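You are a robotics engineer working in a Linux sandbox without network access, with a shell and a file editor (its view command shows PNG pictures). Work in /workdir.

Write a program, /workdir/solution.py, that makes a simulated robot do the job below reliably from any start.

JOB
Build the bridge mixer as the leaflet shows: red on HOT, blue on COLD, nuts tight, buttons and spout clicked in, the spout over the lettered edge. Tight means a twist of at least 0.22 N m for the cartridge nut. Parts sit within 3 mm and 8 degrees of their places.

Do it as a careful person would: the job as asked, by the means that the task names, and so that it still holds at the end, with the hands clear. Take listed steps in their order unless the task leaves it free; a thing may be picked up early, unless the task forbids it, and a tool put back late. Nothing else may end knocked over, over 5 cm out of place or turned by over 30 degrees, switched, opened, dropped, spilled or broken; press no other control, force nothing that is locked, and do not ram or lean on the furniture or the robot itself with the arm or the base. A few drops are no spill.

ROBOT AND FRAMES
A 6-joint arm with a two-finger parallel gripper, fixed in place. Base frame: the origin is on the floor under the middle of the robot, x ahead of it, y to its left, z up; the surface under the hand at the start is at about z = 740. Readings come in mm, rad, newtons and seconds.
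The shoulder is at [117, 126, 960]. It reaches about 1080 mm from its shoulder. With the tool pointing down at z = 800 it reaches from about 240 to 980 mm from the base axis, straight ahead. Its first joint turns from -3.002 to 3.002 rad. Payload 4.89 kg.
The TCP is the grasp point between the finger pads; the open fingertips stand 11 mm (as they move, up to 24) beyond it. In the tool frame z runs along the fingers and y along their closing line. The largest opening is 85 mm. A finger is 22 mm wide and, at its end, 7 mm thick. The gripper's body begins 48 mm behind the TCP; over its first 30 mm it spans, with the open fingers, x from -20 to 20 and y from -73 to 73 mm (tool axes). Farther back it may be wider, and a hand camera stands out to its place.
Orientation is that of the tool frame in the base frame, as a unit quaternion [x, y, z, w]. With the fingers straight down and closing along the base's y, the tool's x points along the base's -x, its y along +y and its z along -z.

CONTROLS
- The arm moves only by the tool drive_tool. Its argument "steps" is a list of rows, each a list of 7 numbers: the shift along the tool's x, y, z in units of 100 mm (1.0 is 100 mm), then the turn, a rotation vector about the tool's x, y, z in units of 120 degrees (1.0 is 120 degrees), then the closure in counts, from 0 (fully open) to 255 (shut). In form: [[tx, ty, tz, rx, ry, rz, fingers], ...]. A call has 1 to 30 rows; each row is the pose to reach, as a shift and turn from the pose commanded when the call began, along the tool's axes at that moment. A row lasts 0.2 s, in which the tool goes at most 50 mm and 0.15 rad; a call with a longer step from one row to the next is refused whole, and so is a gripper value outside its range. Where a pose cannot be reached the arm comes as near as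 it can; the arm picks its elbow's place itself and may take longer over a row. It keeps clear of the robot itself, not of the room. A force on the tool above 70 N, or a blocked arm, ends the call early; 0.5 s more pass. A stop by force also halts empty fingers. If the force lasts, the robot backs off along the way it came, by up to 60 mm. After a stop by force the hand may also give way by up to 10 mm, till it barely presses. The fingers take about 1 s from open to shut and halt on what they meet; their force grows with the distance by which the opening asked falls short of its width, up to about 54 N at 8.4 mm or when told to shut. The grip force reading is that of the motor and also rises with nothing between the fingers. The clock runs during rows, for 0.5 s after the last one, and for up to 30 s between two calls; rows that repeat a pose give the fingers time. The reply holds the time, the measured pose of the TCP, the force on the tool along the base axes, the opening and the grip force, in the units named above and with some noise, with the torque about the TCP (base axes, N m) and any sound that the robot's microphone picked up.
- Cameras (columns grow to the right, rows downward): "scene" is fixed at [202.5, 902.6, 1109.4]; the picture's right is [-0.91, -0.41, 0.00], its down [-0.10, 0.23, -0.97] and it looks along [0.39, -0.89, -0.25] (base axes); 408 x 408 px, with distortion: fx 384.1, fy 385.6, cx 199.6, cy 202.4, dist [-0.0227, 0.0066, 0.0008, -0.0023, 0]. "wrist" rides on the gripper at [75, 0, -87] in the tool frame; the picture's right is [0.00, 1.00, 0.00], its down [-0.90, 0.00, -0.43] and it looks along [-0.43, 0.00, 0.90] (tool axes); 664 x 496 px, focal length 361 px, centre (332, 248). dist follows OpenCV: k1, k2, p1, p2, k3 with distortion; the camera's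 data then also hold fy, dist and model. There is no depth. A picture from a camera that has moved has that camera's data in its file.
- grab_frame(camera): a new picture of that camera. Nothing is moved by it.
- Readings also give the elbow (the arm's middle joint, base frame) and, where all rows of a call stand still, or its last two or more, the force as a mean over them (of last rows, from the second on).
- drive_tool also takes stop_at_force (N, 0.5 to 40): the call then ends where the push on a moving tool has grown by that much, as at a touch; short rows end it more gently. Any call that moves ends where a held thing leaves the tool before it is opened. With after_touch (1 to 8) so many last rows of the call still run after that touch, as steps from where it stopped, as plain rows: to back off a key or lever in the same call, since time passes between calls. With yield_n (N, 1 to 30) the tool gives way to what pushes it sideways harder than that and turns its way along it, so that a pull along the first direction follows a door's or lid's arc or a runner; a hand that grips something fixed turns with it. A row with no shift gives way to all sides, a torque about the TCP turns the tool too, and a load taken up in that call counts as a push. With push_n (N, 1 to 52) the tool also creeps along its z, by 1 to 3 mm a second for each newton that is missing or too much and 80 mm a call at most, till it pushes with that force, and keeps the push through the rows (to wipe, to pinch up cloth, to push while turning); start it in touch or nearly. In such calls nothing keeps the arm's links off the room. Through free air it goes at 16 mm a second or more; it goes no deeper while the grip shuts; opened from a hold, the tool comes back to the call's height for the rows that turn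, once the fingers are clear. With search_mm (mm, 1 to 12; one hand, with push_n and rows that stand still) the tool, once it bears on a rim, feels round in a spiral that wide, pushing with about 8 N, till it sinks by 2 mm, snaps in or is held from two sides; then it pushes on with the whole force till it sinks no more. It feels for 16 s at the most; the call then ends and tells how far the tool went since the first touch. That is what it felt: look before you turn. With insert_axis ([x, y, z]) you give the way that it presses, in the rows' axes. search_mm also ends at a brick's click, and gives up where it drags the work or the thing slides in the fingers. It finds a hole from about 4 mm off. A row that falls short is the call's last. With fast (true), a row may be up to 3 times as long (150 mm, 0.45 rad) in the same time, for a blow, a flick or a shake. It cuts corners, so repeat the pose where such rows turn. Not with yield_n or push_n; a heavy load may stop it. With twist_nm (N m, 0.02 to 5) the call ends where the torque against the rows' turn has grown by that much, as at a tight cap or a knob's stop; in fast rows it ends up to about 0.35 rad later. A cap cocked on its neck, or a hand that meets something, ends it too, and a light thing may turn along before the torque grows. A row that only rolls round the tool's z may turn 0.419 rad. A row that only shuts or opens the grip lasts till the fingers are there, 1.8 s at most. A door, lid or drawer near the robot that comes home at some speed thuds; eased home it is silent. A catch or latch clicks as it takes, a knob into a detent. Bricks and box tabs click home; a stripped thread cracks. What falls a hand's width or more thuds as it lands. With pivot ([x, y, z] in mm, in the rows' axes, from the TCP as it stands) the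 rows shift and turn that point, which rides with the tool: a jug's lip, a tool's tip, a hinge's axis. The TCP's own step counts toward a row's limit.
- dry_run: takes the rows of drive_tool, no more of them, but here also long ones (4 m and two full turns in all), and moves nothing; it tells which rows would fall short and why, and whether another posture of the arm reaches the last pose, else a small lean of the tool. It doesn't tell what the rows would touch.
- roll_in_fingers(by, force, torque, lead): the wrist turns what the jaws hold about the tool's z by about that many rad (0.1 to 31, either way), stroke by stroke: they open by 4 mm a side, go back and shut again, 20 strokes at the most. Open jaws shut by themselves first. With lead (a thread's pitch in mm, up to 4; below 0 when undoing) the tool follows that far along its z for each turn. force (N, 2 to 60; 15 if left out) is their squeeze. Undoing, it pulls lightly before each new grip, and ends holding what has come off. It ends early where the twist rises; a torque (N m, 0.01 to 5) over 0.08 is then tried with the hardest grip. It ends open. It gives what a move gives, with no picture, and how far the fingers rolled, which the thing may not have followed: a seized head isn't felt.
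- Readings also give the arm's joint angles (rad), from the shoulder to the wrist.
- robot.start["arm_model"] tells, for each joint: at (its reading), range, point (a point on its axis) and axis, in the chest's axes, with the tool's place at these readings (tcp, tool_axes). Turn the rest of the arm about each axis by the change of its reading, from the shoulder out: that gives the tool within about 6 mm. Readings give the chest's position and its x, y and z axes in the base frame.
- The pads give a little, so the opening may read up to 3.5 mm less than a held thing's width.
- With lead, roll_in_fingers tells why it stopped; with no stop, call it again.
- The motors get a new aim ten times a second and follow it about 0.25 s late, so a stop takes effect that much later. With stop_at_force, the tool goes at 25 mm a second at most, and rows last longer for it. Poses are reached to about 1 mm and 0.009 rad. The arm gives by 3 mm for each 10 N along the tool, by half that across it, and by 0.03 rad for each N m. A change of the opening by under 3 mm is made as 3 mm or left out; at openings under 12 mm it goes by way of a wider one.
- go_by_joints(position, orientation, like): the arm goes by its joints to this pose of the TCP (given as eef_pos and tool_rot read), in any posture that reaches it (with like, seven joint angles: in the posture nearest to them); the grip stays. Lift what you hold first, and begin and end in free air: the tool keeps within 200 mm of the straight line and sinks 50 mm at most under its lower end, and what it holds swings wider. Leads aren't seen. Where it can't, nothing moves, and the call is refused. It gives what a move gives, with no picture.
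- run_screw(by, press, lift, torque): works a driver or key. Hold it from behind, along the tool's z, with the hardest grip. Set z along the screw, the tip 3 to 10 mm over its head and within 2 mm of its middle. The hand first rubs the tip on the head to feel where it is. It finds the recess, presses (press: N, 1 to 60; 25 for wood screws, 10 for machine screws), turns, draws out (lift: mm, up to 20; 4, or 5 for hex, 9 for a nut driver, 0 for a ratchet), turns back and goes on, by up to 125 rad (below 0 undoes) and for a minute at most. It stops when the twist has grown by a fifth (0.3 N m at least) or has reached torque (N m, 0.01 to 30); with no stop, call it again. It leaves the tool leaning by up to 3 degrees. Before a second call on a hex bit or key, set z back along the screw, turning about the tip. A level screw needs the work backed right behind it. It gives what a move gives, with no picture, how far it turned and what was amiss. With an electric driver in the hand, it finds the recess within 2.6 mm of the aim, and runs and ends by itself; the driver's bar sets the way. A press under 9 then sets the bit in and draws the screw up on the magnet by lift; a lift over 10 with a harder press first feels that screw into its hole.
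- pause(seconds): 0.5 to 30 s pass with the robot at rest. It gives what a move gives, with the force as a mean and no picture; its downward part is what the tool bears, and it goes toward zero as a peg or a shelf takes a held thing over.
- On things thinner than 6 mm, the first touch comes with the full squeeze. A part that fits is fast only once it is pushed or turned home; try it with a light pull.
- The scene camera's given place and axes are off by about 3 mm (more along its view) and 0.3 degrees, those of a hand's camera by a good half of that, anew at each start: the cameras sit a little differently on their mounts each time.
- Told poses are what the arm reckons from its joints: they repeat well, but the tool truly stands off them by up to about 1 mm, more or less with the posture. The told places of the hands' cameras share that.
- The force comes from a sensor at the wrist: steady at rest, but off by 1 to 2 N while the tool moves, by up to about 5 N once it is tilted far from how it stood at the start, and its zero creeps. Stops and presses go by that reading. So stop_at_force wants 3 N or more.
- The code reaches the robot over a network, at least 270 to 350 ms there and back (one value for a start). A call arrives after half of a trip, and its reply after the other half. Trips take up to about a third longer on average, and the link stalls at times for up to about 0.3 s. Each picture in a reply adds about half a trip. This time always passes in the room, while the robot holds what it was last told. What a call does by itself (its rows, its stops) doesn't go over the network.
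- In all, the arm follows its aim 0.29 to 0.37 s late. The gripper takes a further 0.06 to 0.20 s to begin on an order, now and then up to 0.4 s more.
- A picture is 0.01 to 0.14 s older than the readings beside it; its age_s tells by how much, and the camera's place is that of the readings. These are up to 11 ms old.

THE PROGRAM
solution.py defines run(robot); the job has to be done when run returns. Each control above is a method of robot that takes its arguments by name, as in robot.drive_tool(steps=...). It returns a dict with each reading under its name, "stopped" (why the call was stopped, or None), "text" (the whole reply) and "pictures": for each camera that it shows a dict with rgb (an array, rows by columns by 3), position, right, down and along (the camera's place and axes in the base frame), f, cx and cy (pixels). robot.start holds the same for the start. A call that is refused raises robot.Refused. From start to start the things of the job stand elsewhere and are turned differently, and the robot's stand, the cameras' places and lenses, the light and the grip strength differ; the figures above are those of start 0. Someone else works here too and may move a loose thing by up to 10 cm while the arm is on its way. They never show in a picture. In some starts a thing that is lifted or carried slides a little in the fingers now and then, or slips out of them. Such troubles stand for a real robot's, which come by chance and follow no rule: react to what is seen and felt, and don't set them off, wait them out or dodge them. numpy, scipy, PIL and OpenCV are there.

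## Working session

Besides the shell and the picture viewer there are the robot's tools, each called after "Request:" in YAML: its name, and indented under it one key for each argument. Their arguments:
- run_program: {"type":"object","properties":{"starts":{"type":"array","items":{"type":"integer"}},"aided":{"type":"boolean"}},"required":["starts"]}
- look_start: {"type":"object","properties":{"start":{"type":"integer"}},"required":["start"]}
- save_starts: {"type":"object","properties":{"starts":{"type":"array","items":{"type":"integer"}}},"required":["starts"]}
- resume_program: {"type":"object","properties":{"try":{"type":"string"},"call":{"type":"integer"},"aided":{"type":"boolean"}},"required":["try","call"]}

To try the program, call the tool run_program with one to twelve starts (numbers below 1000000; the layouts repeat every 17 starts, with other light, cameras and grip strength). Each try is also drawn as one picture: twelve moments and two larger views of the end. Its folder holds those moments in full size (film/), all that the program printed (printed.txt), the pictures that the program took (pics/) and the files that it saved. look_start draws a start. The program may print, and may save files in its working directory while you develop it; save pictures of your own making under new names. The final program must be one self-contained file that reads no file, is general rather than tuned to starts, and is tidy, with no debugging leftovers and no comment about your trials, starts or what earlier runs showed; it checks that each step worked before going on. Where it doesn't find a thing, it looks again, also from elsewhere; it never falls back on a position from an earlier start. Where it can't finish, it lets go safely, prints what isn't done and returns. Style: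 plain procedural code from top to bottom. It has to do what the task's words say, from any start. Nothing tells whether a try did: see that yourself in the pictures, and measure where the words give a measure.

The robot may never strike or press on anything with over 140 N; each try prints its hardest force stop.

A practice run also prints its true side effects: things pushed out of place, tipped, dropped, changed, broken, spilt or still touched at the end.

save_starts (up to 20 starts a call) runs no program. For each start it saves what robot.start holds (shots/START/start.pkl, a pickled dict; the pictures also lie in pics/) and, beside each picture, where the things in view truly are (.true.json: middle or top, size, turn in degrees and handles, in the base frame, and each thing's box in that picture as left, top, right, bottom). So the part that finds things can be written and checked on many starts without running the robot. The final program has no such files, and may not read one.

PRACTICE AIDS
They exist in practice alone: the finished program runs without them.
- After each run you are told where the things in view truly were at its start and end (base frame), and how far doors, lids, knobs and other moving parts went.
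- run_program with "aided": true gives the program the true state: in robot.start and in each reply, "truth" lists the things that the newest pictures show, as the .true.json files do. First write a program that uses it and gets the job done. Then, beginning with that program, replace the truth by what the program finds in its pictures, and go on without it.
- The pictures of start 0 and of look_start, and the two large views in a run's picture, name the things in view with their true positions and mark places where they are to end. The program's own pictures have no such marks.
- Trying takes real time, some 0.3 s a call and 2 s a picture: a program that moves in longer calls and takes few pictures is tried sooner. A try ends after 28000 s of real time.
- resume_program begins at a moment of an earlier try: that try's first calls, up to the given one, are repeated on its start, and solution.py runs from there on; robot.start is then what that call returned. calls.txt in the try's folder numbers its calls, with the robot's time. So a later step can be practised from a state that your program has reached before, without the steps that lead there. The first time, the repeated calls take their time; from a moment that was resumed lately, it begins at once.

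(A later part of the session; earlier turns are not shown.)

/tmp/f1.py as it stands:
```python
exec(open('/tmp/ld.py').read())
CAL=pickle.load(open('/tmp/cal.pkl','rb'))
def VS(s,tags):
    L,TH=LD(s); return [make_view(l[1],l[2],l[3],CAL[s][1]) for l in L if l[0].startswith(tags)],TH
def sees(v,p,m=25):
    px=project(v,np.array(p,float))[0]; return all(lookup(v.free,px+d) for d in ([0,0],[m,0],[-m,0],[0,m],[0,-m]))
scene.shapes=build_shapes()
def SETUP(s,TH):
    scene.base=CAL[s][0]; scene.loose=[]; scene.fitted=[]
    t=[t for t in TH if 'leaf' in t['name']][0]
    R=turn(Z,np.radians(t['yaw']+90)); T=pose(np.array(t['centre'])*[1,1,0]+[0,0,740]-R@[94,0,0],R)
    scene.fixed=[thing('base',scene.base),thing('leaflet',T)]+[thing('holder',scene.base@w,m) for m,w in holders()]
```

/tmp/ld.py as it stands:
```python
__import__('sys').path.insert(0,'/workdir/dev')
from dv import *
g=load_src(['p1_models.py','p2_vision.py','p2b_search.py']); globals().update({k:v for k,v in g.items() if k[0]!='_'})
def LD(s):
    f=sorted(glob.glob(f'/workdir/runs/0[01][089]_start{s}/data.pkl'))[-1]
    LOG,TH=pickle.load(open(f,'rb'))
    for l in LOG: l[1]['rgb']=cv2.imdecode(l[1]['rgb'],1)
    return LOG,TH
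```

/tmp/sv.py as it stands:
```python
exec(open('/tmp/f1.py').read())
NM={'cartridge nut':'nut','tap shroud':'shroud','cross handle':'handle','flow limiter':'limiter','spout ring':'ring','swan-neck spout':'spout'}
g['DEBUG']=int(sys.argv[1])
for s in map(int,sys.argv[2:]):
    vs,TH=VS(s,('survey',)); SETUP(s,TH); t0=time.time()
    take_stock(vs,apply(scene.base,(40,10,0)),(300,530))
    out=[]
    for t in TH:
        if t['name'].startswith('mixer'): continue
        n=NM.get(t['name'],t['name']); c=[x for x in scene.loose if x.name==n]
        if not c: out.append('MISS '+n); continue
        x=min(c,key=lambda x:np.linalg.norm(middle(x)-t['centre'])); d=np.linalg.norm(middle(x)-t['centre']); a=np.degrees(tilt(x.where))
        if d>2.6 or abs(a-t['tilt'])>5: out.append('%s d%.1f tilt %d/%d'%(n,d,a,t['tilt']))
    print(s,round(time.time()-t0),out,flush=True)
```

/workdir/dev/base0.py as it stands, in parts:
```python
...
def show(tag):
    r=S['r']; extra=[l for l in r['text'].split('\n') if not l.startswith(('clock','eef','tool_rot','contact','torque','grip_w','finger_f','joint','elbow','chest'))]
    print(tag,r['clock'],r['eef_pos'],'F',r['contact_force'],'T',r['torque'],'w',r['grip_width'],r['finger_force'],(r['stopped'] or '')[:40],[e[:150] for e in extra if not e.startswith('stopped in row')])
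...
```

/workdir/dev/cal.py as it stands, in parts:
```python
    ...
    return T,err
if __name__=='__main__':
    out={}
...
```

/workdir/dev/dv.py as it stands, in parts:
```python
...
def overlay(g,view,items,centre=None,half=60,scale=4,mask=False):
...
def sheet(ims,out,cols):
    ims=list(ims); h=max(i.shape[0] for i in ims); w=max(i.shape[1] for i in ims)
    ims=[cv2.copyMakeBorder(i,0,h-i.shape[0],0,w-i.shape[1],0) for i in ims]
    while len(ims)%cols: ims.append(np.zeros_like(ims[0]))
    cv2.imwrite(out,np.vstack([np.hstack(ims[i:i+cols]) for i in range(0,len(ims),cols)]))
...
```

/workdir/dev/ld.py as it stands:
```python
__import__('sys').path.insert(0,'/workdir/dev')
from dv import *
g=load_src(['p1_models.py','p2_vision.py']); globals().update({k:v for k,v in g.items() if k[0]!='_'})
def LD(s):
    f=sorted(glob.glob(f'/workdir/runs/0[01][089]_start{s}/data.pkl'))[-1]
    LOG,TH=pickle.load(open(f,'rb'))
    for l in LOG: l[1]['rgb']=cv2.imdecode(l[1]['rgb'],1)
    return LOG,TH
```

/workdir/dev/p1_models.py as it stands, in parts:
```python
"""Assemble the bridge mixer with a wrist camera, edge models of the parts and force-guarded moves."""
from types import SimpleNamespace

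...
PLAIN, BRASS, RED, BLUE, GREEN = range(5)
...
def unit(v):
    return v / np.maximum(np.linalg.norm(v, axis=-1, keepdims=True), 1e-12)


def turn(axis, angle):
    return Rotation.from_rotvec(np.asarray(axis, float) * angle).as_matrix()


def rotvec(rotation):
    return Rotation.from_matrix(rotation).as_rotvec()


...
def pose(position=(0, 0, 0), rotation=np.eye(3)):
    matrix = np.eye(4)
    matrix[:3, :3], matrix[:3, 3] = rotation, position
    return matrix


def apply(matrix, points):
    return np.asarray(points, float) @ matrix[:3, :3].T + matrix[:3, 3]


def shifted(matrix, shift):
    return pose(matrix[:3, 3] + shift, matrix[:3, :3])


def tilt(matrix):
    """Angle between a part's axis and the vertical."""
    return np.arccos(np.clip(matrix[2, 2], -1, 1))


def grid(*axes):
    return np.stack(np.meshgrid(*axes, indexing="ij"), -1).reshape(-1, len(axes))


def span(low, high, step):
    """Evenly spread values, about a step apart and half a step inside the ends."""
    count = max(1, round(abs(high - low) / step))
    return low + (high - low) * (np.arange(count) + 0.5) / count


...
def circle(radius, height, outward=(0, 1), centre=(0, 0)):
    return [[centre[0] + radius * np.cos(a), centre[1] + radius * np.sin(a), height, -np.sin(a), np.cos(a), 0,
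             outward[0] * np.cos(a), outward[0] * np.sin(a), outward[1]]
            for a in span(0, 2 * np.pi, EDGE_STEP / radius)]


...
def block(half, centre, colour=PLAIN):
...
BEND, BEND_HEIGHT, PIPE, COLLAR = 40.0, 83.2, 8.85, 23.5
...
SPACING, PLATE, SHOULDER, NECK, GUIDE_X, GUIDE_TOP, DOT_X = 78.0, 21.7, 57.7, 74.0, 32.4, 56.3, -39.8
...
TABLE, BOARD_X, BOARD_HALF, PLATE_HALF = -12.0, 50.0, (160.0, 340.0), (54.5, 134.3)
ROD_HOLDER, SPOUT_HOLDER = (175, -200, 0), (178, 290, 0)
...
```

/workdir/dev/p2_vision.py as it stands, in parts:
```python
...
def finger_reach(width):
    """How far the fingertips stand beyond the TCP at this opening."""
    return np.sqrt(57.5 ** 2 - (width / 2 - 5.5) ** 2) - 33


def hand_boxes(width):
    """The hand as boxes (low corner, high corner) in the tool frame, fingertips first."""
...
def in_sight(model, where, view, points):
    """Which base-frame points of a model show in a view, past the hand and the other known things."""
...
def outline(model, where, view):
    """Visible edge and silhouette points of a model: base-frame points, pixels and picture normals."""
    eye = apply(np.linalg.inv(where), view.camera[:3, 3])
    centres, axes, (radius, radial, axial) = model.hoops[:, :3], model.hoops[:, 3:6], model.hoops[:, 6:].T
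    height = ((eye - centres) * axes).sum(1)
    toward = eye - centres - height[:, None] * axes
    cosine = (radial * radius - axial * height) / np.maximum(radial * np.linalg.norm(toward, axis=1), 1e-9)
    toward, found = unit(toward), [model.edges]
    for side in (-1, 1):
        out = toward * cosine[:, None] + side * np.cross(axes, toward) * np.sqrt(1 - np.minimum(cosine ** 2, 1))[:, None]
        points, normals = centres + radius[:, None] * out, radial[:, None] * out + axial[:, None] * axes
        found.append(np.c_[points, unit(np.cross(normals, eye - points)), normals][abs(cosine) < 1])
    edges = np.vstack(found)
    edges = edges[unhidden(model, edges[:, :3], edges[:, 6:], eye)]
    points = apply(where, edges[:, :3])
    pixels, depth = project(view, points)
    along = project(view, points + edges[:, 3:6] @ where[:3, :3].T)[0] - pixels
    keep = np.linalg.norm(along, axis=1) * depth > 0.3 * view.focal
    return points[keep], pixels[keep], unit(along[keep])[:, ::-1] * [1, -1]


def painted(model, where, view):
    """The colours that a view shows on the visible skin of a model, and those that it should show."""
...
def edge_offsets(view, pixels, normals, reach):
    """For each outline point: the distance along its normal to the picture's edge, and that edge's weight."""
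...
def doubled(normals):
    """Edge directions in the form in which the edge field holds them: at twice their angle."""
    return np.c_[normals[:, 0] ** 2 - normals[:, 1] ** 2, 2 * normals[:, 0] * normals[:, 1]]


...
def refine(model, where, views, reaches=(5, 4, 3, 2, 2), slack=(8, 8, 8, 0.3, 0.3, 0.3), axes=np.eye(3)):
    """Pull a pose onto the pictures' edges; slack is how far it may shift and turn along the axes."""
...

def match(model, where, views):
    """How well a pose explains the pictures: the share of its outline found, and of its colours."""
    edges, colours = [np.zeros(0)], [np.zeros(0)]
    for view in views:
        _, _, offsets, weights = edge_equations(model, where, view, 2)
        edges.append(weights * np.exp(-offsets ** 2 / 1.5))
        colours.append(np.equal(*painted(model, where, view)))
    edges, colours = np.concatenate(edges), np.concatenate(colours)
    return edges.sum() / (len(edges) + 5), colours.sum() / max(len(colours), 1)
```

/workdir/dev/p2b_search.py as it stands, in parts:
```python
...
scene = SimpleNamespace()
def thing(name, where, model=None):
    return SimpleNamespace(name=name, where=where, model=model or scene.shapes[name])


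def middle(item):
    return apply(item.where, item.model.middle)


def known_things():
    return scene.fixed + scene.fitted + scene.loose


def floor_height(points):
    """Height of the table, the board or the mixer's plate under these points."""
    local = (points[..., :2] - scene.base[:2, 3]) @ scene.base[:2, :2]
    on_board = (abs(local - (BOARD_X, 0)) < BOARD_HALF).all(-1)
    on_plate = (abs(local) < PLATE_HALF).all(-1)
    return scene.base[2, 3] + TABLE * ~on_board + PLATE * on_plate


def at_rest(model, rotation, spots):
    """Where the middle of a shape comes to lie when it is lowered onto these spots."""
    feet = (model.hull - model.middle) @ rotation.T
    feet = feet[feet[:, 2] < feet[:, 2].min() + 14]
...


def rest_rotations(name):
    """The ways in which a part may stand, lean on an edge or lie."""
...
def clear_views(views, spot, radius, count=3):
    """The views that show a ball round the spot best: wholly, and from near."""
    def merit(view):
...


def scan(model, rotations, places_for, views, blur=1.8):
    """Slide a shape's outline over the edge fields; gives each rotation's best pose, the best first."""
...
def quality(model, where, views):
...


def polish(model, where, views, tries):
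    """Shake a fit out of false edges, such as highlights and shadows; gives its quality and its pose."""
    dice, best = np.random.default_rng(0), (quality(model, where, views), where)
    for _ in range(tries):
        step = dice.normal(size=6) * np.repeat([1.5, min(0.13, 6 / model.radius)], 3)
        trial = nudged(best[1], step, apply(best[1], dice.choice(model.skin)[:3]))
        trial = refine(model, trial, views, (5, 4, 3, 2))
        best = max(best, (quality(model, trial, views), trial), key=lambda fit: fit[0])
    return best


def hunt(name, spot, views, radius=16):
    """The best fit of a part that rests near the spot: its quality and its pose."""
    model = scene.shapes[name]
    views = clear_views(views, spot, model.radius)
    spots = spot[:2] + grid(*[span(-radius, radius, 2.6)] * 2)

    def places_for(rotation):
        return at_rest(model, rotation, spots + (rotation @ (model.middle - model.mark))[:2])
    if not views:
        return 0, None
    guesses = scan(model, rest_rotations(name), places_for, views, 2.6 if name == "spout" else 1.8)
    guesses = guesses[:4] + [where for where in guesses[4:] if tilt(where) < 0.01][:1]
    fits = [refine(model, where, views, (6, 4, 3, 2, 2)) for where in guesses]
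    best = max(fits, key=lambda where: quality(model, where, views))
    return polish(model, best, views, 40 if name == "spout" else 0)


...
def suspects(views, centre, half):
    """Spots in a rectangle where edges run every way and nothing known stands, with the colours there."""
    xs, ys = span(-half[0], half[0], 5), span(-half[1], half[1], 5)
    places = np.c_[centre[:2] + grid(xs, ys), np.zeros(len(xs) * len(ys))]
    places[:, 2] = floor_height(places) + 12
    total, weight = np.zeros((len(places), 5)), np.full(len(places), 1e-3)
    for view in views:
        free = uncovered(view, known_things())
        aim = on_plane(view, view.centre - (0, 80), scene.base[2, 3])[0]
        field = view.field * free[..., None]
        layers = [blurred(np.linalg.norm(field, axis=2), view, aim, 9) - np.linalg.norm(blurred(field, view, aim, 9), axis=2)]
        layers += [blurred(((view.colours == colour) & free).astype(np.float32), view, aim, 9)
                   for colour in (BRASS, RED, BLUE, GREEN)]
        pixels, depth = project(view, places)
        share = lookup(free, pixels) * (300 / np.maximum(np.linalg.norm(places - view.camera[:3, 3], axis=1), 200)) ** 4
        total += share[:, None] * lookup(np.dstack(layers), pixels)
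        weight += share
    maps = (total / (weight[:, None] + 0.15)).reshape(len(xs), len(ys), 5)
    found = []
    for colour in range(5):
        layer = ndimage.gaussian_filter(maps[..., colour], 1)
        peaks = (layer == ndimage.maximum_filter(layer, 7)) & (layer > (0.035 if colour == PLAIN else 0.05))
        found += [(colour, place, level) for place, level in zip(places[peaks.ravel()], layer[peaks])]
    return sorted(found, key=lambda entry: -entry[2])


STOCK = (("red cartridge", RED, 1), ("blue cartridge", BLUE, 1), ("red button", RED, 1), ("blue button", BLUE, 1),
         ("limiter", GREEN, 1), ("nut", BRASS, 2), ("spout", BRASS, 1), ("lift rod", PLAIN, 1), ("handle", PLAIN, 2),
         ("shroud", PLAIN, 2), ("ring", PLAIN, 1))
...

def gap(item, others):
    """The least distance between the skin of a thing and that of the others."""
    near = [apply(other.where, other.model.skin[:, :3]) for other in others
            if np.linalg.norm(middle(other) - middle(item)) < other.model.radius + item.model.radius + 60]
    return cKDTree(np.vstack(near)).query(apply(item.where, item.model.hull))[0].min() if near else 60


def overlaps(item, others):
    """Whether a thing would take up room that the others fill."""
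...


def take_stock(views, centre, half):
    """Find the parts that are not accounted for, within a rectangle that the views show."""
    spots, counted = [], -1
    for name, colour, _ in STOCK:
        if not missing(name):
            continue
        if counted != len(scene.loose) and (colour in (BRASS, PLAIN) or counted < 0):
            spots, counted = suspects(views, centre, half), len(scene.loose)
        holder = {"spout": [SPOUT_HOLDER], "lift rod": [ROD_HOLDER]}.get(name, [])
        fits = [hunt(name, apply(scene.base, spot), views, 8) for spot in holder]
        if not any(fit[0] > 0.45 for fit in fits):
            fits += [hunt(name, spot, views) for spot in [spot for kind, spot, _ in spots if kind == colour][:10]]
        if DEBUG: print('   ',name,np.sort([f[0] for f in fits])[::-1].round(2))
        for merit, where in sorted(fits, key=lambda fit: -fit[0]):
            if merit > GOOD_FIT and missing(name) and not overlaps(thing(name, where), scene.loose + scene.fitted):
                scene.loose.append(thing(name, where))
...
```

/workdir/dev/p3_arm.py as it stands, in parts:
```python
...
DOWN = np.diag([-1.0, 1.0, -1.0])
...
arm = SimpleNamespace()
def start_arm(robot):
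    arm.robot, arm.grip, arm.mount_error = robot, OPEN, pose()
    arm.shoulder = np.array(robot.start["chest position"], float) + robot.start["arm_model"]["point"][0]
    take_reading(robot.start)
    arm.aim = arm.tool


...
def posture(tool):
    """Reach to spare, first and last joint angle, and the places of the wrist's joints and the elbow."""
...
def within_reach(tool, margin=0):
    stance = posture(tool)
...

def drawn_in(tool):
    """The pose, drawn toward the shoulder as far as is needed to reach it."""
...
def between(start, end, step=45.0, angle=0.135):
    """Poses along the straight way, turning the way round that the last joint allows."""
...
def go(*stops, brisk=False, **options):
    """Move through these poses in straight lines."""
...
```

```bash
cd /workdir; export OMP_NUM_THREADS=1 OPENBLAS_NUM_THREADS=1; python3 - <<'E'
exec(open('/tmp/f1.py').read())
ims=[]
for s in (0,4,11,14):
    rec,lo=pickle.load(open(f'/tmp/ds{s}.pkl','rb'))
    vs,TH=VS(s,('survey',)); SETUP(s,TH)
    for p,l,n,d,t,h in [r for r in rec if r[3]>20][:3]:
        print(s,(p-scene.base[:3,3]).round(),round(l,2),h['ring'][0],np.degrees(tilt(h['ring'][1])))
        ims.append(overlay(g,clear_views(vs,p,20)[0],[(scene.shapes['ring'],h['ring'][1])],half=60,scale=2.5))
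sheet(ims,'/tmp/a.png',6)
E
```

```text
0 [-112. -338.    0.] 0.29 0.41905839150079344 100.13657816987435
0 [-107.  337.   12.] 0.28 0.455701857406123 99.9319761445383
0 [ 198. -333.   12.] 0.19 0.3253321500365866 99.8379236183712
4 [-108.  338.   12.] 0.29 0.459813647403302 103.0972131553012
4 [-108. -337.   12.] 0.28 0.4197430637421952 75.13154078582753
4 [202. 338.  12.] 0.17 0.2681998028774372 81.1538528102823
11 [203. 392.   0.] 0.49 0.23827339533662378 82.56876419441801
11 [203. 307.  12.] 0.23 0.4339819262136872 7.346067161839216
11 [198. 332.  12.] 0.22 0.17903996313174753 44.54028408752974
14 [-107.  337.   12.] 0.3 0.47387219130090386 100.67967389736101
14 [-107. -338.   12.] 0.28 0.35858749677234963 98.65026076270709
14 [-162. -153.    0.] 0.22 0.2639772777473903 24.87718949386957
```

View /tmp/a.png

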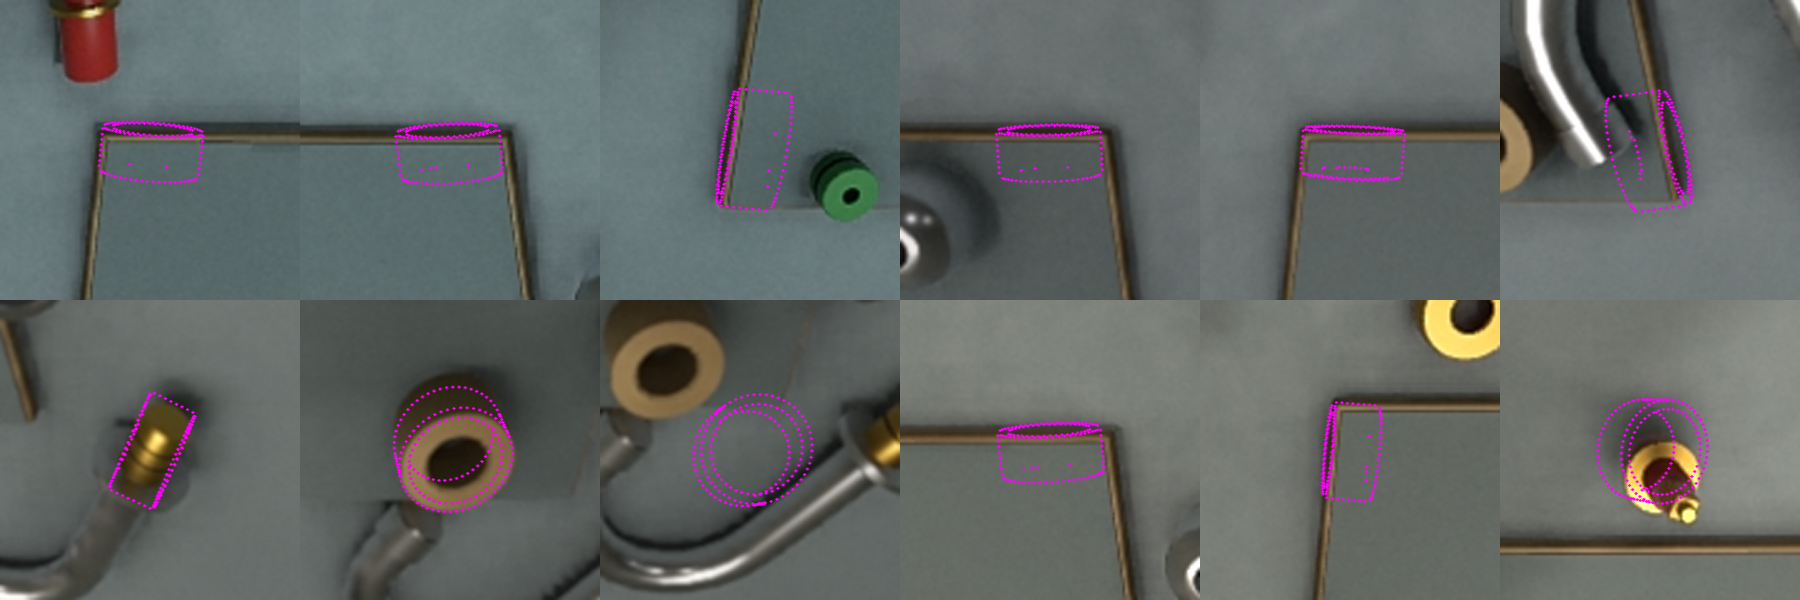

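```bash
cd /workdir; export OMP_NUM_THREADS=1 OPENBLAS_NUM_THREADS=1; python3 - <<'E'
s=open('/workdir/dev/p2_vision.py').read()
s=s.replace('''    keep = np.linalg.norm(along, axis=1) * depth > 0.3 * view.focal
    return points[keep], pixels[keep], unit(along[keep])[:, ::-1] * [1, -1]
''','''    keep = np.flatnonzero(np.linalg.norm(along, axis=1) * depth > 0.3 * view.focal)
    keep = keep[np.sort(np.unique(pixels[keep] // 2 @ (1, 10000), return_index=True)[1])]
    return points[keep], pixels[keep], unit(along[keep])[:, ::-1] * [1, -1]
''')
i=s.index('def match(')
s=s[:i]+'''def match(model, where, views):
    """How well a pose explains the pictures: the share of its outline found, and of its colours.

    Edges that are found in one direction only, as along a board's rim, count for less.
    """
    found, lopsided, count, colours = 0, 0, 5, [np.zeros(0)]
    for view in views:
        points, pixels, normals = outline(model, where, view)
        keep = in_sight(model, where, view, points)
        if keep.sum() >= 4:
            offsets, weights = edge_offsets(view, pixels[keep], normals[keep], 2)
            hits = weights * np.exp(-offsets ** 2 / 1.5)
            found, count = found + hits.sum(), count + len(hits)
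            lopsided += np.linalg.norm((hits - hits.mean()) @ doubled(normals[keep]))
            colours.append(np.equal(*painted(model, where, view)))
    colours = np.concatenate(colours)
    return (found - lopsided) / count, colours.sum() / max(len(colours), 1)


'''
open('/workdir/dev/p2_vision.py','w').write(s)
s=open('/workdir/dev/p2b_search.py').read()
s=s.replace("(0.035 if colour == PLAIN else 0.05)","(0.15 if colour == PLAIN else 0.05)")
i=s.index('STOCK = ')
j=s.index('def gap(')
s=s[:i]+'''STOCK = {RED: ("red cartridge", "red button"), BLUE: ("blue cartridge", "blue button"), GREEN: ("limiter",),
         BRASS: ("nut", "nut", "spout"), PLAIN: ("handle", "handle", "shroud", "shroud", "ring", "lift rod")}
FAIR_FIT = 0.3


def missing(name):
    count = sum(names.count(name) for names in STOCK.values())
    return count - sum(item.name == name for item in scene.loose + scene.fitted + scene.held)


'''+s[j:]
i=s.index('def take_stock')
s=s[:i]+'''def admit(fits):
    """Take the best of these (merit, quality, name, pose) fits for loose parts, as far as parts are missing."""
    if DEBUG: print('   ',[(n,round(m,2),round(q,2)) for m,q,n,_ in sorted(fits,key=lambda f:-f[0])[:9]])
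    for _, fit, name, where in sorted(fits, key=lambda entry: -entry[0]):
        if fit > FAIR_FIT and missing(name) and not overlaps(thing(name, where), known_things()):
            scene.loose.append(thing(name, where))


def take_stock(views, centre, half):
    """Find the parts that are not accounted for, within a rectangle that the views show."""
    for name, holder in (("spout", SPOUT_HOLDER), ("lift rod", ROD_HOLDER)):
        if missing(name):
            fit, where = hunt(name, apply(scene.base, holder), views, standing=True)
            if fit > FAIR_FIT and np.linalg.norm(where[:3, 3] - apply(scene.base, holder)) < 6:
                scene.loose.append(thing(name, where))
    for colours in ((RED, BLUE, GREEN), (BRASS,), (PLAIN,)):
        wanted = {name for colour in colours for name in STOCK[colour] if missing(name)}
        spots = [entry for entry in suspects(views, centre, half) if entry[0] in colours] if wanted else []
        fits = []
        for colour, spot, level in spots[:3 + 2 * sum(map(missing, wanted))]:
            fit, where, name = max(((*hunt(name, spot, views), name) for name in set(STOCK[colour]) & wanted),
                                   key=lambda entry: entry[0], default=(0, None, None))
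            fits.append((fit + level / 2, fit, name, where))
        admit(fits)
DEBUG=0
'''
s=s.replace('''def hunt(name, spot, views, radius=16):''','''def hunt(name, spot, views, standing=False):''').replace("span(-radius, radius, 2.6)] * 2)","span(-16, 16, 2.6)] * 2) * (0.2 if standing else 1)")
s=s.replace('''        return at_rest(model, rotation, spots + (rotation @ (model.middle - model.mark))[:2])''','''        return at_rest(model, rotation, spots + (rotation @ (model.middle - model.mark))[:2])''')
s=s.replace('''    guesses = scan(model, rest_rotations(name), places_for''','''    rotations = [rotation for rotation in rest_rotations(name) if rotation[2, 2] > 0.999 or not standing]
    guesses = scan(model, rotations, places_for''')
s=s.replace("return scene.fixed + scene.fitted + scene.loose","return scene.fixed + scene.fitted + scene.loose + scene.held")
open('/workdir/dev/p2b_search.py','w').write(s)
E
sed -i 's/scene.loose=\[\];/scene.loose=[]; scene.held=[];/' /tmp/f1.py
python3 /tmp/sv.py 0 0 1 2 3 4 5 6 7 8 > /tmp/o1 & python3 /tmp/sv.py 0 9 10 11 12 13 14 15 16 > /tmp/o2; wait; cat /tmp/o1 /tmp/o2
```

```text
0 40 []
1 18 []
2 35 []
3 37 []
4 40 ['MISS spout']
5 21 ['handle d2.6 tilt 28/28', 'spout d2.8 tilt 2/3']
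6 40 []
7 40 ['spout d3.0 tilt 97/97']
8 41 []
9 33 ['handle d1.3 tilt 5/0']
10 35 []
11 37 []
12 35 ['MISS spout']
13 31 ['shroud d5.0 tilt 12/0', 'spout d2.7 tilt 94/95']
14 41 ['MISS caddy board']
15 29 ['shroud d5.4 tilt 11/0', 'ring d5.8 tilt 17/0']
16 41 []
```

```bash
cd /workdir; export OMP_NUM_THREADS=1 OPENBLAS_NUM_THREADS=1; python3 - <<'E'
exec(open('/tmp/f1.py').read())
ims=[]
print([t for t in LD(14)[1] if 'caddy' in t['name']], CAL[14][0][:3,3])
for s in (4,12):
    vs,TH=VS(s,('survey',)); SETUP(s,TH)
    t=[t for t in TH if 'swan' in t['name']][0]
    su=[x for x in suspects(vs,np.array(t['centre']),(110,110)) if x[0]==BRASS]; print(su)
    q,T=hunt('spout',su[0][1],vs); m=scene.shapes['spout']; print(q)
    ims+=[overlay(g,v,[(m,T)],half=110,scale=2,mask=True) for v in clear_views(vs,su[0][1],m.radius)]
sheet(ims,'/tmp/a.png',3)
E
grep -l caddy shots/*/pics/*.json
```

```text
[{'name': 'caddy board', 'centre': [745.0, 387.0, 523.0], 'size': [680.0, 320.0, 47.0], 'yaw': -90.0, 'tilt': 0, 'foot_top_z': [500.0, 547.0]}] [659.94718202  35.38244931 751.94652413]
[(1, array([871.5       , 405.5       , 751.75978808]), np.float64(0.2780910682151015))]
0.5191384388789012
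[(1, array([1019.5       ,  434.5       ,  751.46584153]), np.float64(0.29150243399373854)), (1, array([854.5       , 479.5       , 751.46584153]), np.float64(0.05401299492072696))]
0.4787996381417379
```

View /tmp/a.png

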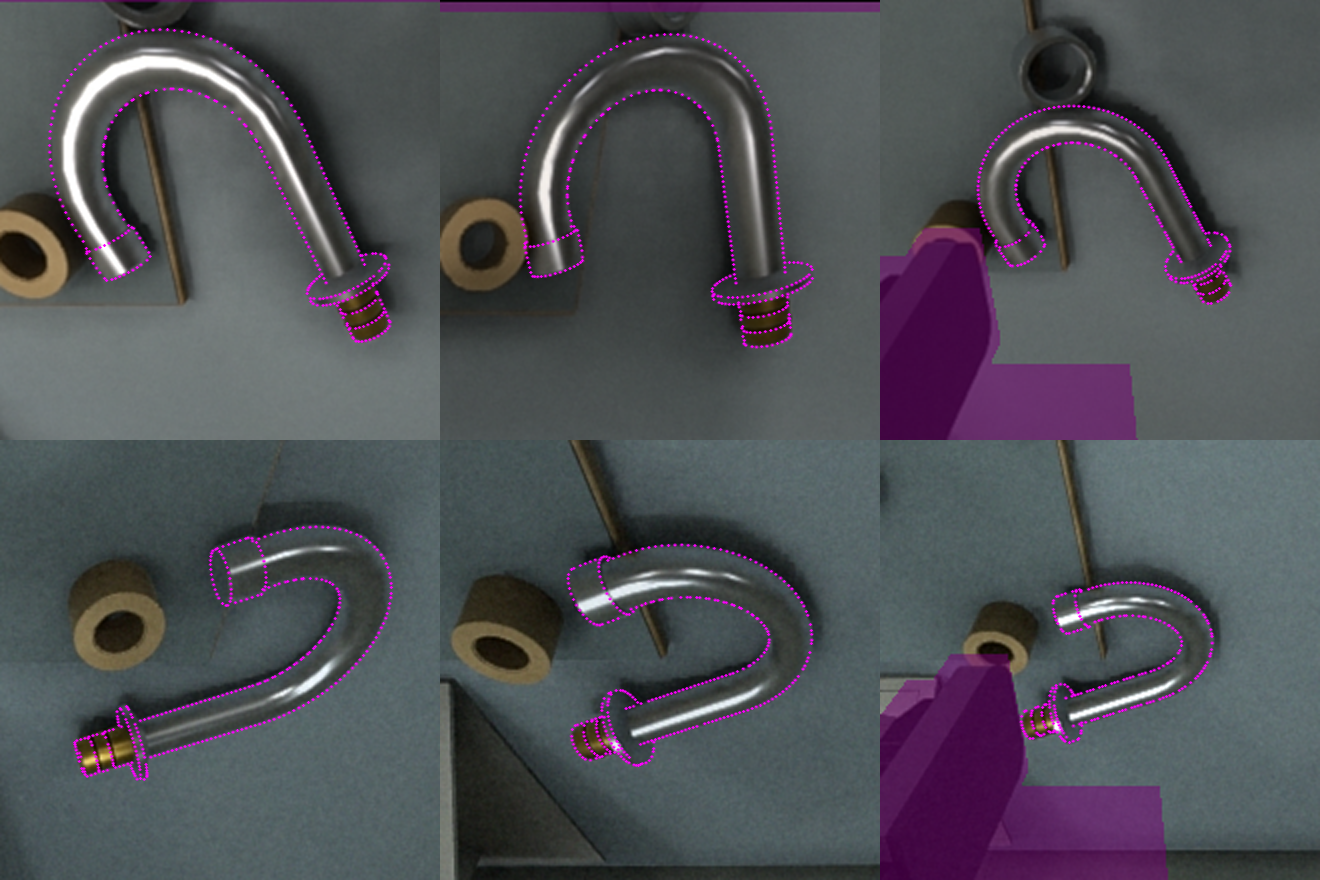

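```bash
cd /workdir; export OMP_NUM_THREADS=1 OPENBLAS_NUM_THREADS=1; python3 - <<'E'
s=open('/workdir/dev/p2b_search.py').read()
s=s.replace('''    fits = [refine(model, where, views, (6, 4, 3, 2, 2)) for where in guesses]
    best = max(fits, key=lambda where: quality(model, where, views))
    return polish(model, best, views, 40 if name == "spout" else 0)
''','''    tries = 10 if name == "spout" else 2
    fits = [polish(model, refine(model, where, views, (6, 4, 3, 2, 2)), views, tries) for where in guesses]
    return polish(model, max(fits, key=lambda fit: fit[0])[1], views, 3 * tries)
''').replace("np.random.default_rng(0), (quality","np.random.default_rng(tries), (quality")
open('/workdir/dev/p2b_search.py','w').write(s)
E
cat > /tmp/sj.py <<'E'
exec(open('/tmp/f1.py').read())
rng=np.random.default_rng(1)
for s in map(int,sys.argv[1:]):
    vs,TH=VS(s,('survey',)); SETUP(s,TH)
    t=[t for t in TH if 'swan' in t['name']][0]
    su=[x for x in suspects(vs,np.array(t['centre']),(110,110)) if x[0]==BRASS]; t0=time.time()
    r=[hunt('spout',su[0][1]+[*rng.uniform(-5,5,2),0],vs) for k in range(4)]
    print(s,[(round(float(q),2),round(float(np.linalg.norm(apply(T,scene.shapes['spout'].middle)-t['centre'])),1)) for q,T in r],round((time.time()-t0)/4,1),flush=True)
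E
python3 /tmp/sj.py 0 2 3 4 6 7 8 9 > /tmp/o1 & python3 /tmp/sj.py 10 11 12 13 14 15 16 > /tmp/o2; wait; cat /tmp/o1 /tmp/o2
```

```text
0 [(0.56, 0.4), (0.56, 0.4), (0.56, 0.3), (0.57, 0.4)] 4.7
2 [(0.51, 1.9), (0.51, 1.9), (0.51, 1.9), (0.51, 1.9)] 4.7
3 [(0.56, 1.8), (0.55, 1.8), (0.55, 1.8), (0.55, 1.8)] 4.0
4 [(0.52, 1.5), (0.53, 1.5), (0.52, 1.5), (0.53, 1.5)] 5.0
6 [(0.48, 1.7), (0.48, 1.7), (0.48, 1.8), (0.48, 1.8)] 4.9
7 [(0.48, 3.1), (0.48, 3.0), (0.49, 3.2), (0.49, 3.0)] 5.3
8 [(0.62, 1.0), (0.62, 0.9), (0.62, 0.9), (0.62, 0.9)] 4.8
9 [(0.44, 1.4), (0.44, 1.4), (0.44, 1.4), (0.44, 1.4)] 4.6
10 [(0.53, 2.1), (0.53, 2.1), (0.53, 2.1), (0.53, 2.1)] 3.9
11 [(0.49, 1.5), (0.49, 1.2), (0.49, 1.3), (0.5, 1.2)] 4.8
12 [(0.44, 1.6), (0.43, 1.7), (0.48, 1.7), (0.48, 1.8)] 4.8
13 [(0.42, 2.9), (0.41, 2.8), (0.42, 2.8), (0.41, 2.8)] 4.8
14 [(0.5, 1.3), (0.51, 1.3), (0.51, 1.3), (0.51, 1.3)] 3.9
15 [(0.49, 0.4), (0.49, 0.5), (0.49, 0.4), (0.49, 0.4)] 5.0
16 [(0.16, 161.1), (0.17, 162.6), (0.18, 152.9), (0.17, 142.3)] 5.1
```

```bash
cd /workdir
cp /tmp/f1.py /tmp/sv.py /tmp/ld.py dev/
cat > dev/p4_plan.py <<'E'
# ---------------------------------------------------------------- keeping clear

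CAMERA_BOXES = np.array([((35, -20, -126), (104, 20, -76)), ((-60, -24, -120), (-30, 24, -76))], float)
CORNERS = grid((0, 1), (0, 1), (0, 1))
PLENTY = 20.0


def surface(item):
    return apply(item.where, np.vstack([item.model.skin[:, :3], item.model.edges[:, :3]]))


def surroundings(skip=None):
    """Points on everything that the hand could meet, apart from the part in it."""
    rim = np.array(block((*BOARD_HALF, 1), (0, 0, 0))["edges"])[:, :3]
    things = [item for item in scene.fixed + scene.fitted + scene.loose if item is not skip]
    return cKDTree(np.vstack([apply(scene.base, rim[rim[:, 2] > 0.5] + (BOARD_X, 0, -1)), *map(surface, things)]))


def solid_hand(width, back=0):
    """The hand's boxes, drawn out backward to cover the way that it comes in."""
    boxes = np.vstack([hand_boxes(width), CAMERA_BOXES])
    boxes[:, 0, 2] -= back
    return boxes


def hand_corners(tool, boxes):
    return apply(tool, (boxes[:, :1] + CORNERS * (boxes[:, 1:] - boxes[:, :1])).reshape(-1, 3))


def distance_to(points, tool, boxes):
    local = (points - tool[:3, 3]) @ tool[:3, :3]
    local = local[((local > boxes[:, 0].min(0) - PLENTY) & (local < boxes[:, 1].max(0) + PLENTY)).all(1)]
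    outside = np.maximum(np.maximum(boxes[:, :1] - local, local - boxes[:, 1:]), 0)
    return np.sqrt((outside ** 2).sum(2).min(initial=PLENTY ** 2))


def room(tool, boxes, obstacles):
    """The least gap that the hand and the arm leave to the floor and the obstacles, up to PLENTY."""
    corners = hand_corners(tool, boxes)
    least = (corners[:, 2] - floor_height(corners)).min() + 0.5
    if least <= 0:
        return least
    joints = np.vstack([apply(tool, (0, 0, -185)), posture(tool).joints])
    links = np.vstack([np.linspace(a, b, 5) for a, b in zip(joints, joints[1:])])
    least = min(least, obstacles.query(links, distance_upper_bound=90)[0].min() - 64, links[:, 2].min() - scene.base[2, 3] - 70)
    return min(least, distance_to(obstacles.data, tool, boxes))


def part_room(item, where, obstacles):
    return min(obstacles.query(apply(where, item.model.hull), distance_upper_bound=60)[0].min(), 60)


def lowest(tool):
    """Height of the lowest point of the hand and of what it holds."""
    points = [hand_corners(tool, solid_hand(arm.width))] + [apply(tool @ item.in_hand, item.model.hull) for item in scene.held]
    return np.vstack(points)[:, 2].min()


def route_to(goal):
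    """Stops on a clear way up, across and down to the goal; None if there is no such way."""
    obstacles, boxes, start = surroundings(), solid_hand(arm.width), arm.aim
    home = pose(apply(scene.base, (-140, 0, 0)), DOWN)

    def raised(tool, height):
        return drawn_in(shifted(tool, Z * max(0, height - lowest(tool))))

    def clear(first, last, margin, carried):
        return all(posture(tool).spare > -3 and room(tool, boxes, obstacles) > margin
                   and all(part_room(item, tool @ item.in_hand, obstacles) > margin for item in carried)
                   for tool in between(first, last, 20, 0.2))
    for height in scene.base[2, 3] + np.array([88, 115, 145, 180, 230, 290]):
        for detour in ([], [home]):
            stops = [raised(tool, height) for tool in (start, *detour, goal)]
            if (all(clear(a, b, 10, scene.held) for a, b in zip(stops, stops[1:]))
                    and clear(start, stops[0], 0.5, []) and clear(stops[-1], goal, 1, scene.held)):
                return stops + [goal]
    return None


# ---------------------------------------------------------------- choosing a grasp

def part(width, tips, grip_top, top, seat, release=None, turns=None, pitch=16, push=6):
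    """How a kind of part is handled; heights are in mm above the part's foot or the board.

    width, tips, grip_top: the opening that holds it, heights for the fingertips, and where the gripped zone ends.
    top, seat, release: the top of what it goes onto, where its foot ends, and where it is let go.
    turns: how many turns about its axis fit (None: any). pitch: the most slant of the hand while fitting it.
    """
    return SimpleNamespace(width=width, tips=tips, grip_top=grip_top, top=top, seat=seat, release=release or seat,
                           turns=turns, pitch=pitch, push=push)


CARTRIDGE = part(7.6, (49,), 63.6, top=NECK, seat=48, turns=4, push=16)
BUTTON = part(21, (2.5,), 10.6, top=118, seat=112.5)
PARTS = {
    "red cartridge": CARTRIDGE,
    "blue cartridge": CARTRIDGE,
    "nut": part(34, (3, 6), 16.2, top=118, seat=63, release=68),
    "shroud": part(42, (6, 3, 11), 22, top=118, seat=58),
    "handle": part(35.7, (3, 5.5), 9.5, top=118, seat=94, turns=4, pitch=8),
    "red button": BUTTON,
    "blue button": BUTTON,
    "limiter": part(18, (8.5, 2.5), 16.6, top=NECK, seat=31.5, release=67.5),
    "ring": part(35.6, (4, 7), 16, top=NECK, seat=58),
    "lift rod": part(13.8, (68,), 81, top=GUIDE_TOP, seat=PLATE, pitch=76),
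    "spout": part(17.7, (54, 42, 66, 30), 95, top=NECK, seat=NECK - COLLAR, turns=1, pitch=76),
}
BACK_OFF, HOVER, SPARE_OPENINGS = 45.0, 20.0, (16, 10, 6)


def grasps(item, most_pitch, exact):
    """Tool poses in a part's frame that pinch its axis, with their costs, the cheapest first."""
    kind, up = PARTS[item.name], item.where[2, :3]
    level = np.arctan2(up[1], up[0]) if tilt(item.where) > 0.1 else -np.arctan2(item.where[1, 0], item.where[0, 0])
    ways = level + np.arange(24) * np.pi / 12
    if item.name == "handle" or (kind.turns == 4 and exact):
        ways = (np.arange(4) + 0.5 * (item.name == "handle")) * np.pi / 2
    found = []
    for way, pitch in grid(ways, np.radians(np.arange(-135, 136, 7.5))):
        rotation = turn(Z, way) @ turn(Y, pitch) @ DOWN
        lean = np.arccos(np.clip(-up @ rotation[:, 2], -1, 1))
        if abs(pitch) > np.radians(most_pitch) or lean > 1.15 or abs(up @ rotation[:, 1]) > 0.65:
            continue
        for (rank, low), past in product(enumerate(kind.tips), (11, 8.5, 6.5)):
            across, height = past - 11 * abs(np.cos(pitch)), low + 11 * abs(np.sin(pitch))
            if max(low, height - across * min(abs(np.tan(pitch)), 10)) > kind.grip_top - 3.5:
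                continue
            tip = turn(Z, way) @ (-np.copysign(across, pitch), 0, height)
            cost = 5 * abs(pitch) + 2 * lean + 3 * abs(up @ rotation[:, 1]) + rank * 0.7 + (11 - past) / 2
            found.append((cost, pose(tip - finger_reach(kind.width) * rotation[:, 2], rotation)))
    return sorted(found, key=lambda entry: entry[0])


def pick_cost(item, grasp, obstacles):
    """How awkward a grasp is to take, and the opening to come in with; None if it cannot be taken."""
    tool, width, skin = item.where @ grasp, PARTS[item.name].width, surface(item)
    if not all(within_reach(shifted(tool, shift), 3) for shift in (0 * Z, 35 * Z, -BACK_OFF * tool[:3, 2])):
        return None
    shut = room(tool, solid_hand(width), obstacles)
    if shut < 1.8 or distance_to(skin, tool, solid_hand(width + 3.6)) <= 0:
        return None
    for spare in SPARE_OPENINGS:
        boxes = solid_hand(width + spare, BACK_OFF)
        gap_left = min(room(tool, boxes, obstacles), 2 * distance_to(skin, tool, boxes))
        if gap_left > 2:
            return 8 / gap_left + 3 / shut + (16 - spare) / 5 + abs(posture(tool).roll) / 6, width + spare
    return None


def placing(item, grasp, goals, obstacles, enough=0):
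    """The best of the (cost, pose) goals at which the hand can let the part go: (cost, pose), or None."""
    best, width = None, PARTS[item.name].width
    for cost, goal in goals:
        tool = goal @ grasp
        cost += abs(posture(tool).roll) / 6
        if best and (cost + 0.4 > best[0] or best[0] < enough):
            continue
        if all(within_reach(shifted(tool, shift), 8) for shift in (0 * Z, 80 * Z, -BACK_OFF * tool[:3, 2])):
            gap_left = room(tool, solid_hand(width + 1), obstacles)
            if gap_left > 1.2:
                gap_left = min(room(tool, solid_hand(width + 10, BACK_OFF), obstacles),
                               room(shifted(tool, 25 * Z), solid_hand(width), obstacles))
            if gap_left > 1.2 and (not best or cost + 8 / gap_left < best[0]):
                best = cost + 8 / gap_left, goal
    return best


def seats(item, socket):
    """The poses in which a part may be let go at its socket."""
    kind = PARTS[item.name]
    spins = np.arange(kind.turns or 24) * 2 * np.pi / (kind.turns or 24)
    if item.name == "spout":
        spins = np.radians([0, -15, 15, -30, 30, -45, 45])
    return [(8 * abs(spin) * (item.name == "spout"), socket @ pose(kind.release * Z, turn(Z, spin))) for spin in spins]


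def free_spots(item, obstacles):
    """A few level, roomy spots within easy reach."""
    spots = apply(scene.base, grid(np.arange(-260, 160, 20), np.arange(-320, 321, 20), (0,)))
    spots[:, 2] = floor_height(spots)
    ring = np.array(circle(item.model.radius + 12, 0))[:, :3]
    spots = spots[(floor_height(spots[:, None] + ring) == spots[:, 2:]).all(1) & (spots[:, 2] <= scene.base[2, 3])]
    gaps = obstacles.query(spots + 25 * Z)[0] - item.model.radius
    reach = np.linalg.norm((spots - arm.shoulder)[:, :2], axis=1)
    costs = 100 / gaps.clip(1, 70) + abs(reach - 500) / 120 + np.linalg.norm(spots - middle(item), axis=1) / 400
    chosen = []
    for spot in spots[np.argsort(costs)]:
        if len(chosen) < 3 and all(np.linalg.norm(spot - other) > 120 for other in chosen):
            chosen.append(spot)
    return chosen


def parking_poses(item, grasp, spots):
    """Poses in which to set a part down so that it is easier to take: upright, or else lying within reach."""
    way = np.arctan2(-grasp[0, 1], grasp[1, 1])
    lying = item.name in ("spout", "lift rod") or grasp[2, 2] > 0
    spins = (-np.pi / 2, np.pi / 2) if item.name == "spout" else (-way, np.pi - way)[:1 + lying]
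    slant = np.radians({"spout": 96, "lift rod": 86}.get(item.name, 90)) * lying
    goals = []
    for (rank, spot), heading, spin in product(enumerate(spots), np.arange(12) * np.pi / 6, spins):
        rotation = turn(Z, heading) @ turn(Y, slant) @ turn(Z, spin)
        outward = rotation[:2, 2] @ unit((spot - arm.shoulder)[:2])
        place = at_rest(item.model, rotation, spot[None])[0] - rotation @ item.model.middle
        goals.append((0.5 * rank + 2 * max(outward + 0.3, 0) * lying, pose(place, rotation)))
    return sorted(goals, key=lambda goal: goal[0])


def choose_grasp(item, socket, direct=True):
    """A grasp that serves to fit the part or, with direct off, to set it down better: (grasp, opening), or None."""
    obstacles, best = surroundings(item), None
    spots = [] if direct else free_spots(item, obstacles)
    for cost, grasp in grasps(item, PARTS[item.name].pitch if direct else 135, direct):
        if best and cost + 1.5 > best[0]:
            break
        taking = pick_cost(item, grasp, obstacles)
        if taking and (not best or cost + taking[0] < best[0]):
            leaving = placing(item, grasp, seats(item, socket) if direct else parking_poses(item, grasp, spots), obstacles, 2.5)
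            if leaving and (not best or cost + taking[0] + leaving[0] < best[0]):
                best = cost + taking[0] + leaving[0], grasp, taking[1]
    return best and best[1:]


E
sed -i 's/^from types import SimpleNamespace/from itertools import product\nfrom types import SimpleNamespace/' dev/p1_models.py
sed -i "s/'p2b_search.py'\]/'p2b_search.py','p3_arm.py','p4_plan.py']/" /tmp/ld.py
python3 - <<'E'
s=open('/tmp/sv.py').read()
s=s.replace("    out=[]\n","    out=[]; pickle.dump([(x.name,x.where) for x in scene.loose],open(f'/tmp/stock{s}.pkl','wb'))\n").replace("VS(s,('survey',))","VS(s,('survey','close'))")
open('/tmp/sv.py','w').write(s)
E
export OMP_NUM_THREADS=1 OPENBLAS_NUM_THREADS=1
python3 /tmp/sv.py 0 0 1 2 3 4 5 6 7 8 > /tmp/o1 & python3 /tmp/sv.py 0 9 10 11 12 13 14 15 16 > /tmp/o2; wait; cat /tmp/o1 /tmp/o2
```

```text
0 60 []
1 36 []
2 60 []
3 58 []
4 77 []
5 37 ['shroud d2.9 tilt 0/0', 'spout d3.2 tilt 2/3']
6 70 []
7 61 []
8 69 []
9 50 []
10 58 []
11 69 []
12 55 []
13 48 ['spout d2.9 tilt 94/95']
14 74 ['MISS caddy board']
15 50 ['handle d1.6 tilt 9/0', 'shroud d4.7 tilt 10/0']
16 76 []
```

```bash
cd /workdir; cat > /tmp/pl.py <<'E'
exec(open('/tmp/f1.py').read())
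STEPS=[(n,y) for n in ('cartridge','nut','shroud','handle','button') for y in (SPACING,-SPACING)]
STEPS=[(('red ' if y>0 else 'blue ')+n if n in('cartridge','button') else n,(0,y,0)) for n,y in STEPS]+[('limiter',(0,0,0)),('ring',(0,0,0)),('lift rod',(GUIDE_X,0,0)),('spout',(0,0,0))]
def desc(item,gr,op):
    T=item.where@gr
    return 'p%d l%d o%d r%.1f'%(np.degrees(np.arccos(-gr[2,2])),np.degrees(np.arccos(-T[2,2])),op-PARTS[item.name].width,room(T,solid_hand(op,45),surroundings(item)))
if __name__=='__main__':
  for s in map(int,sys.argv[1:]):
    L,TH=LD(s); SETUP(s,TH); st=pickle.load(open(f'shots/{s}/start.pkl','rb'))
    arm.shoulder=np.array(st['chest position'],float)+st['arm_model']['point'][0]
    scene.loose=[thing(n,w) for n,w in pickle.load(open(f'/tmp/stock{s}.pkl','rb'))]
    out=[];t0=time.time()
    for n,c in STEPS:
        sock=scene.base@pose(c); item=min([x for x in scene.loose if x.name==n],key=lambda x:np.linalg.norm(middle(x)-sock[:3,3])); txt=''
        for k in range(3):
            t1=time.time(); p=choose_grasp(item,sock)
            if p:
                d=desc(item,*p); txt+=d
                if n=='spout': txt+=' spin%d'%np.degrees(rotvec(placing(item,p[0],seats(item,sock),surroundings(item))[1][:3,:3])[2])
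                break
            p=choose_grasp(item,sock,False)
            if not p: txt+='NONE'; break
            txt+='PARK('+desc(item,*p)+') '
            ob=surroundings(item); item.where=placing(item,p[0],parking_poses(item,p[0],free_spots(item,ob)),ob)[1]
        if not txt.startswith('p0 l0 o16') or float(txt.split('r')[-1].split()[0])<2.4: out.append(n+': '+txt)
        scene.loose.remove(item) if False else scene.loose.pop([x is item for x in scene.loose].index(True)); item.where=sock@pose(PARTS[n].seat*Z); scene.fitted.append(item)
    print(s,round(time.time()-t0),'; '.join(out),flush=True)
E
export OMP_NUM_THREADS=1 OPENBLAS_NUM_THREADS=1
timeout 560 python3 /tmp/pl.py 0 1 2 3 4 5 6 7 8 > /tmp/o1 2>&1 & timeout 560 python3 /tmp/pl.py 9 10 11 12 13 14 15 16 > /tmp/o2 2>&1; wait; cat /tmp/o1 /tmp/o2
```

```text
/tmp/pl.py:6: RuntimeWarning: invalid value encountered in arccos
  return 'p%d l%d o%d r%.1f'%(np.degrees(np.arccos(-gr[2,2])),np.degrees(np.arccos(-T[2,2])),op-PARTS[item.name].width,room(T,solid_hand(op,45),surroundings(item)))
Traceback (most recent call last):
  File "/tmp/pl.py", line 18, in <module>
    d=desc(item,*p); txt+=d
  File "/tmp/pl.py", line 6, in desc
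    return 'p%d l%d o%d r%.1f'%(np.degrees(np.arccos(-gr[2,2])),np.degrees(np.arccos(-T[2,2])),op-PARTS[item.name].width,room(T,solid_hand(op,45),surroundings(item)))
           ~~~~~~~~~~~~~~~~~~~^~~~~~~~~~~~~~~~~~~~~~~~~~~~~~~~~~~~~~~~~~~~~~~~~~~~~~~~~~~~~~~~~~~~~~~~~~~~~~~~~~~~~~~~~~~~~~~~~~~~~~~~~~~~~~~~~~~~~~~~~~~~~~~~~~~~~~~~
ValueError: cannot convert float NaN to integer
9 27 blue cartridge: p0 l1 o16 r20.0; nut: p0 l1 o16 r8.5; nut: p0 l25 o16 r7.3; shroud: p0 l1 o16 r8.1; handle: p0 l2 o16 r7.2; red button: p7 l4 o16 r4.3; limiter: p0 l1 o16 r8.9; ring: p0 l1 o16 r8.5; spout: NONE
10 9 nut: p0 l34 o16 r7.9; shroud: p0 l1 o16 r8.9; handle: p0 l1 o16 r7.4; red button: p7 l5 o16 r3.7; blue button: p0 l1 o16 r3.7; limiter: NONE; ring: p15 l19 o16 r8.8; spout: p52 l35 o16 r10.1 spin0
/tmp/pl.py:6: RuntimeWarning: invalid value encountered in arccos
  return 'p%d l%d o%d r%.1f'%(np.degrees(np.arccos(-gr[2,2])),np.degrees(np.arccos(-T[2,2])),op-PARTS[item.name].width,room(T,solid_hand(op,45),surroundings(item)))
Traceback (most recent call last):
  File "/tmp/pl.py", line 18, in <module>
    d=desc(item,*p); txt+=d
  File "/tmp/pl.py", line 6, in desc
    return 'p%d l%d o%d r%.1f'%(np.degrees(np.arccos(-gr[2,2])),np.degrees(np.arccos(-T[2,2])),op-PARTS[item.name].width,room(T,solid_hand(op,45),surroundings(item)))
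           ~~~~~~~~~~~~~~~~~~~^~~~~~~~~~~~~~~~~~~~~~~~~~~~~~~~~~~~~~~~~~~~~~~~~~~~~~~~~~~~~~~~~~~~~~~~~~~~~~~~~~~~~~~~~~~~~~~~~~~~~~~~~~~~~~~~~~~~~~~~~~~~~~~~~~~~~~~~
ValueError: cannot convert float NaN to integer
```

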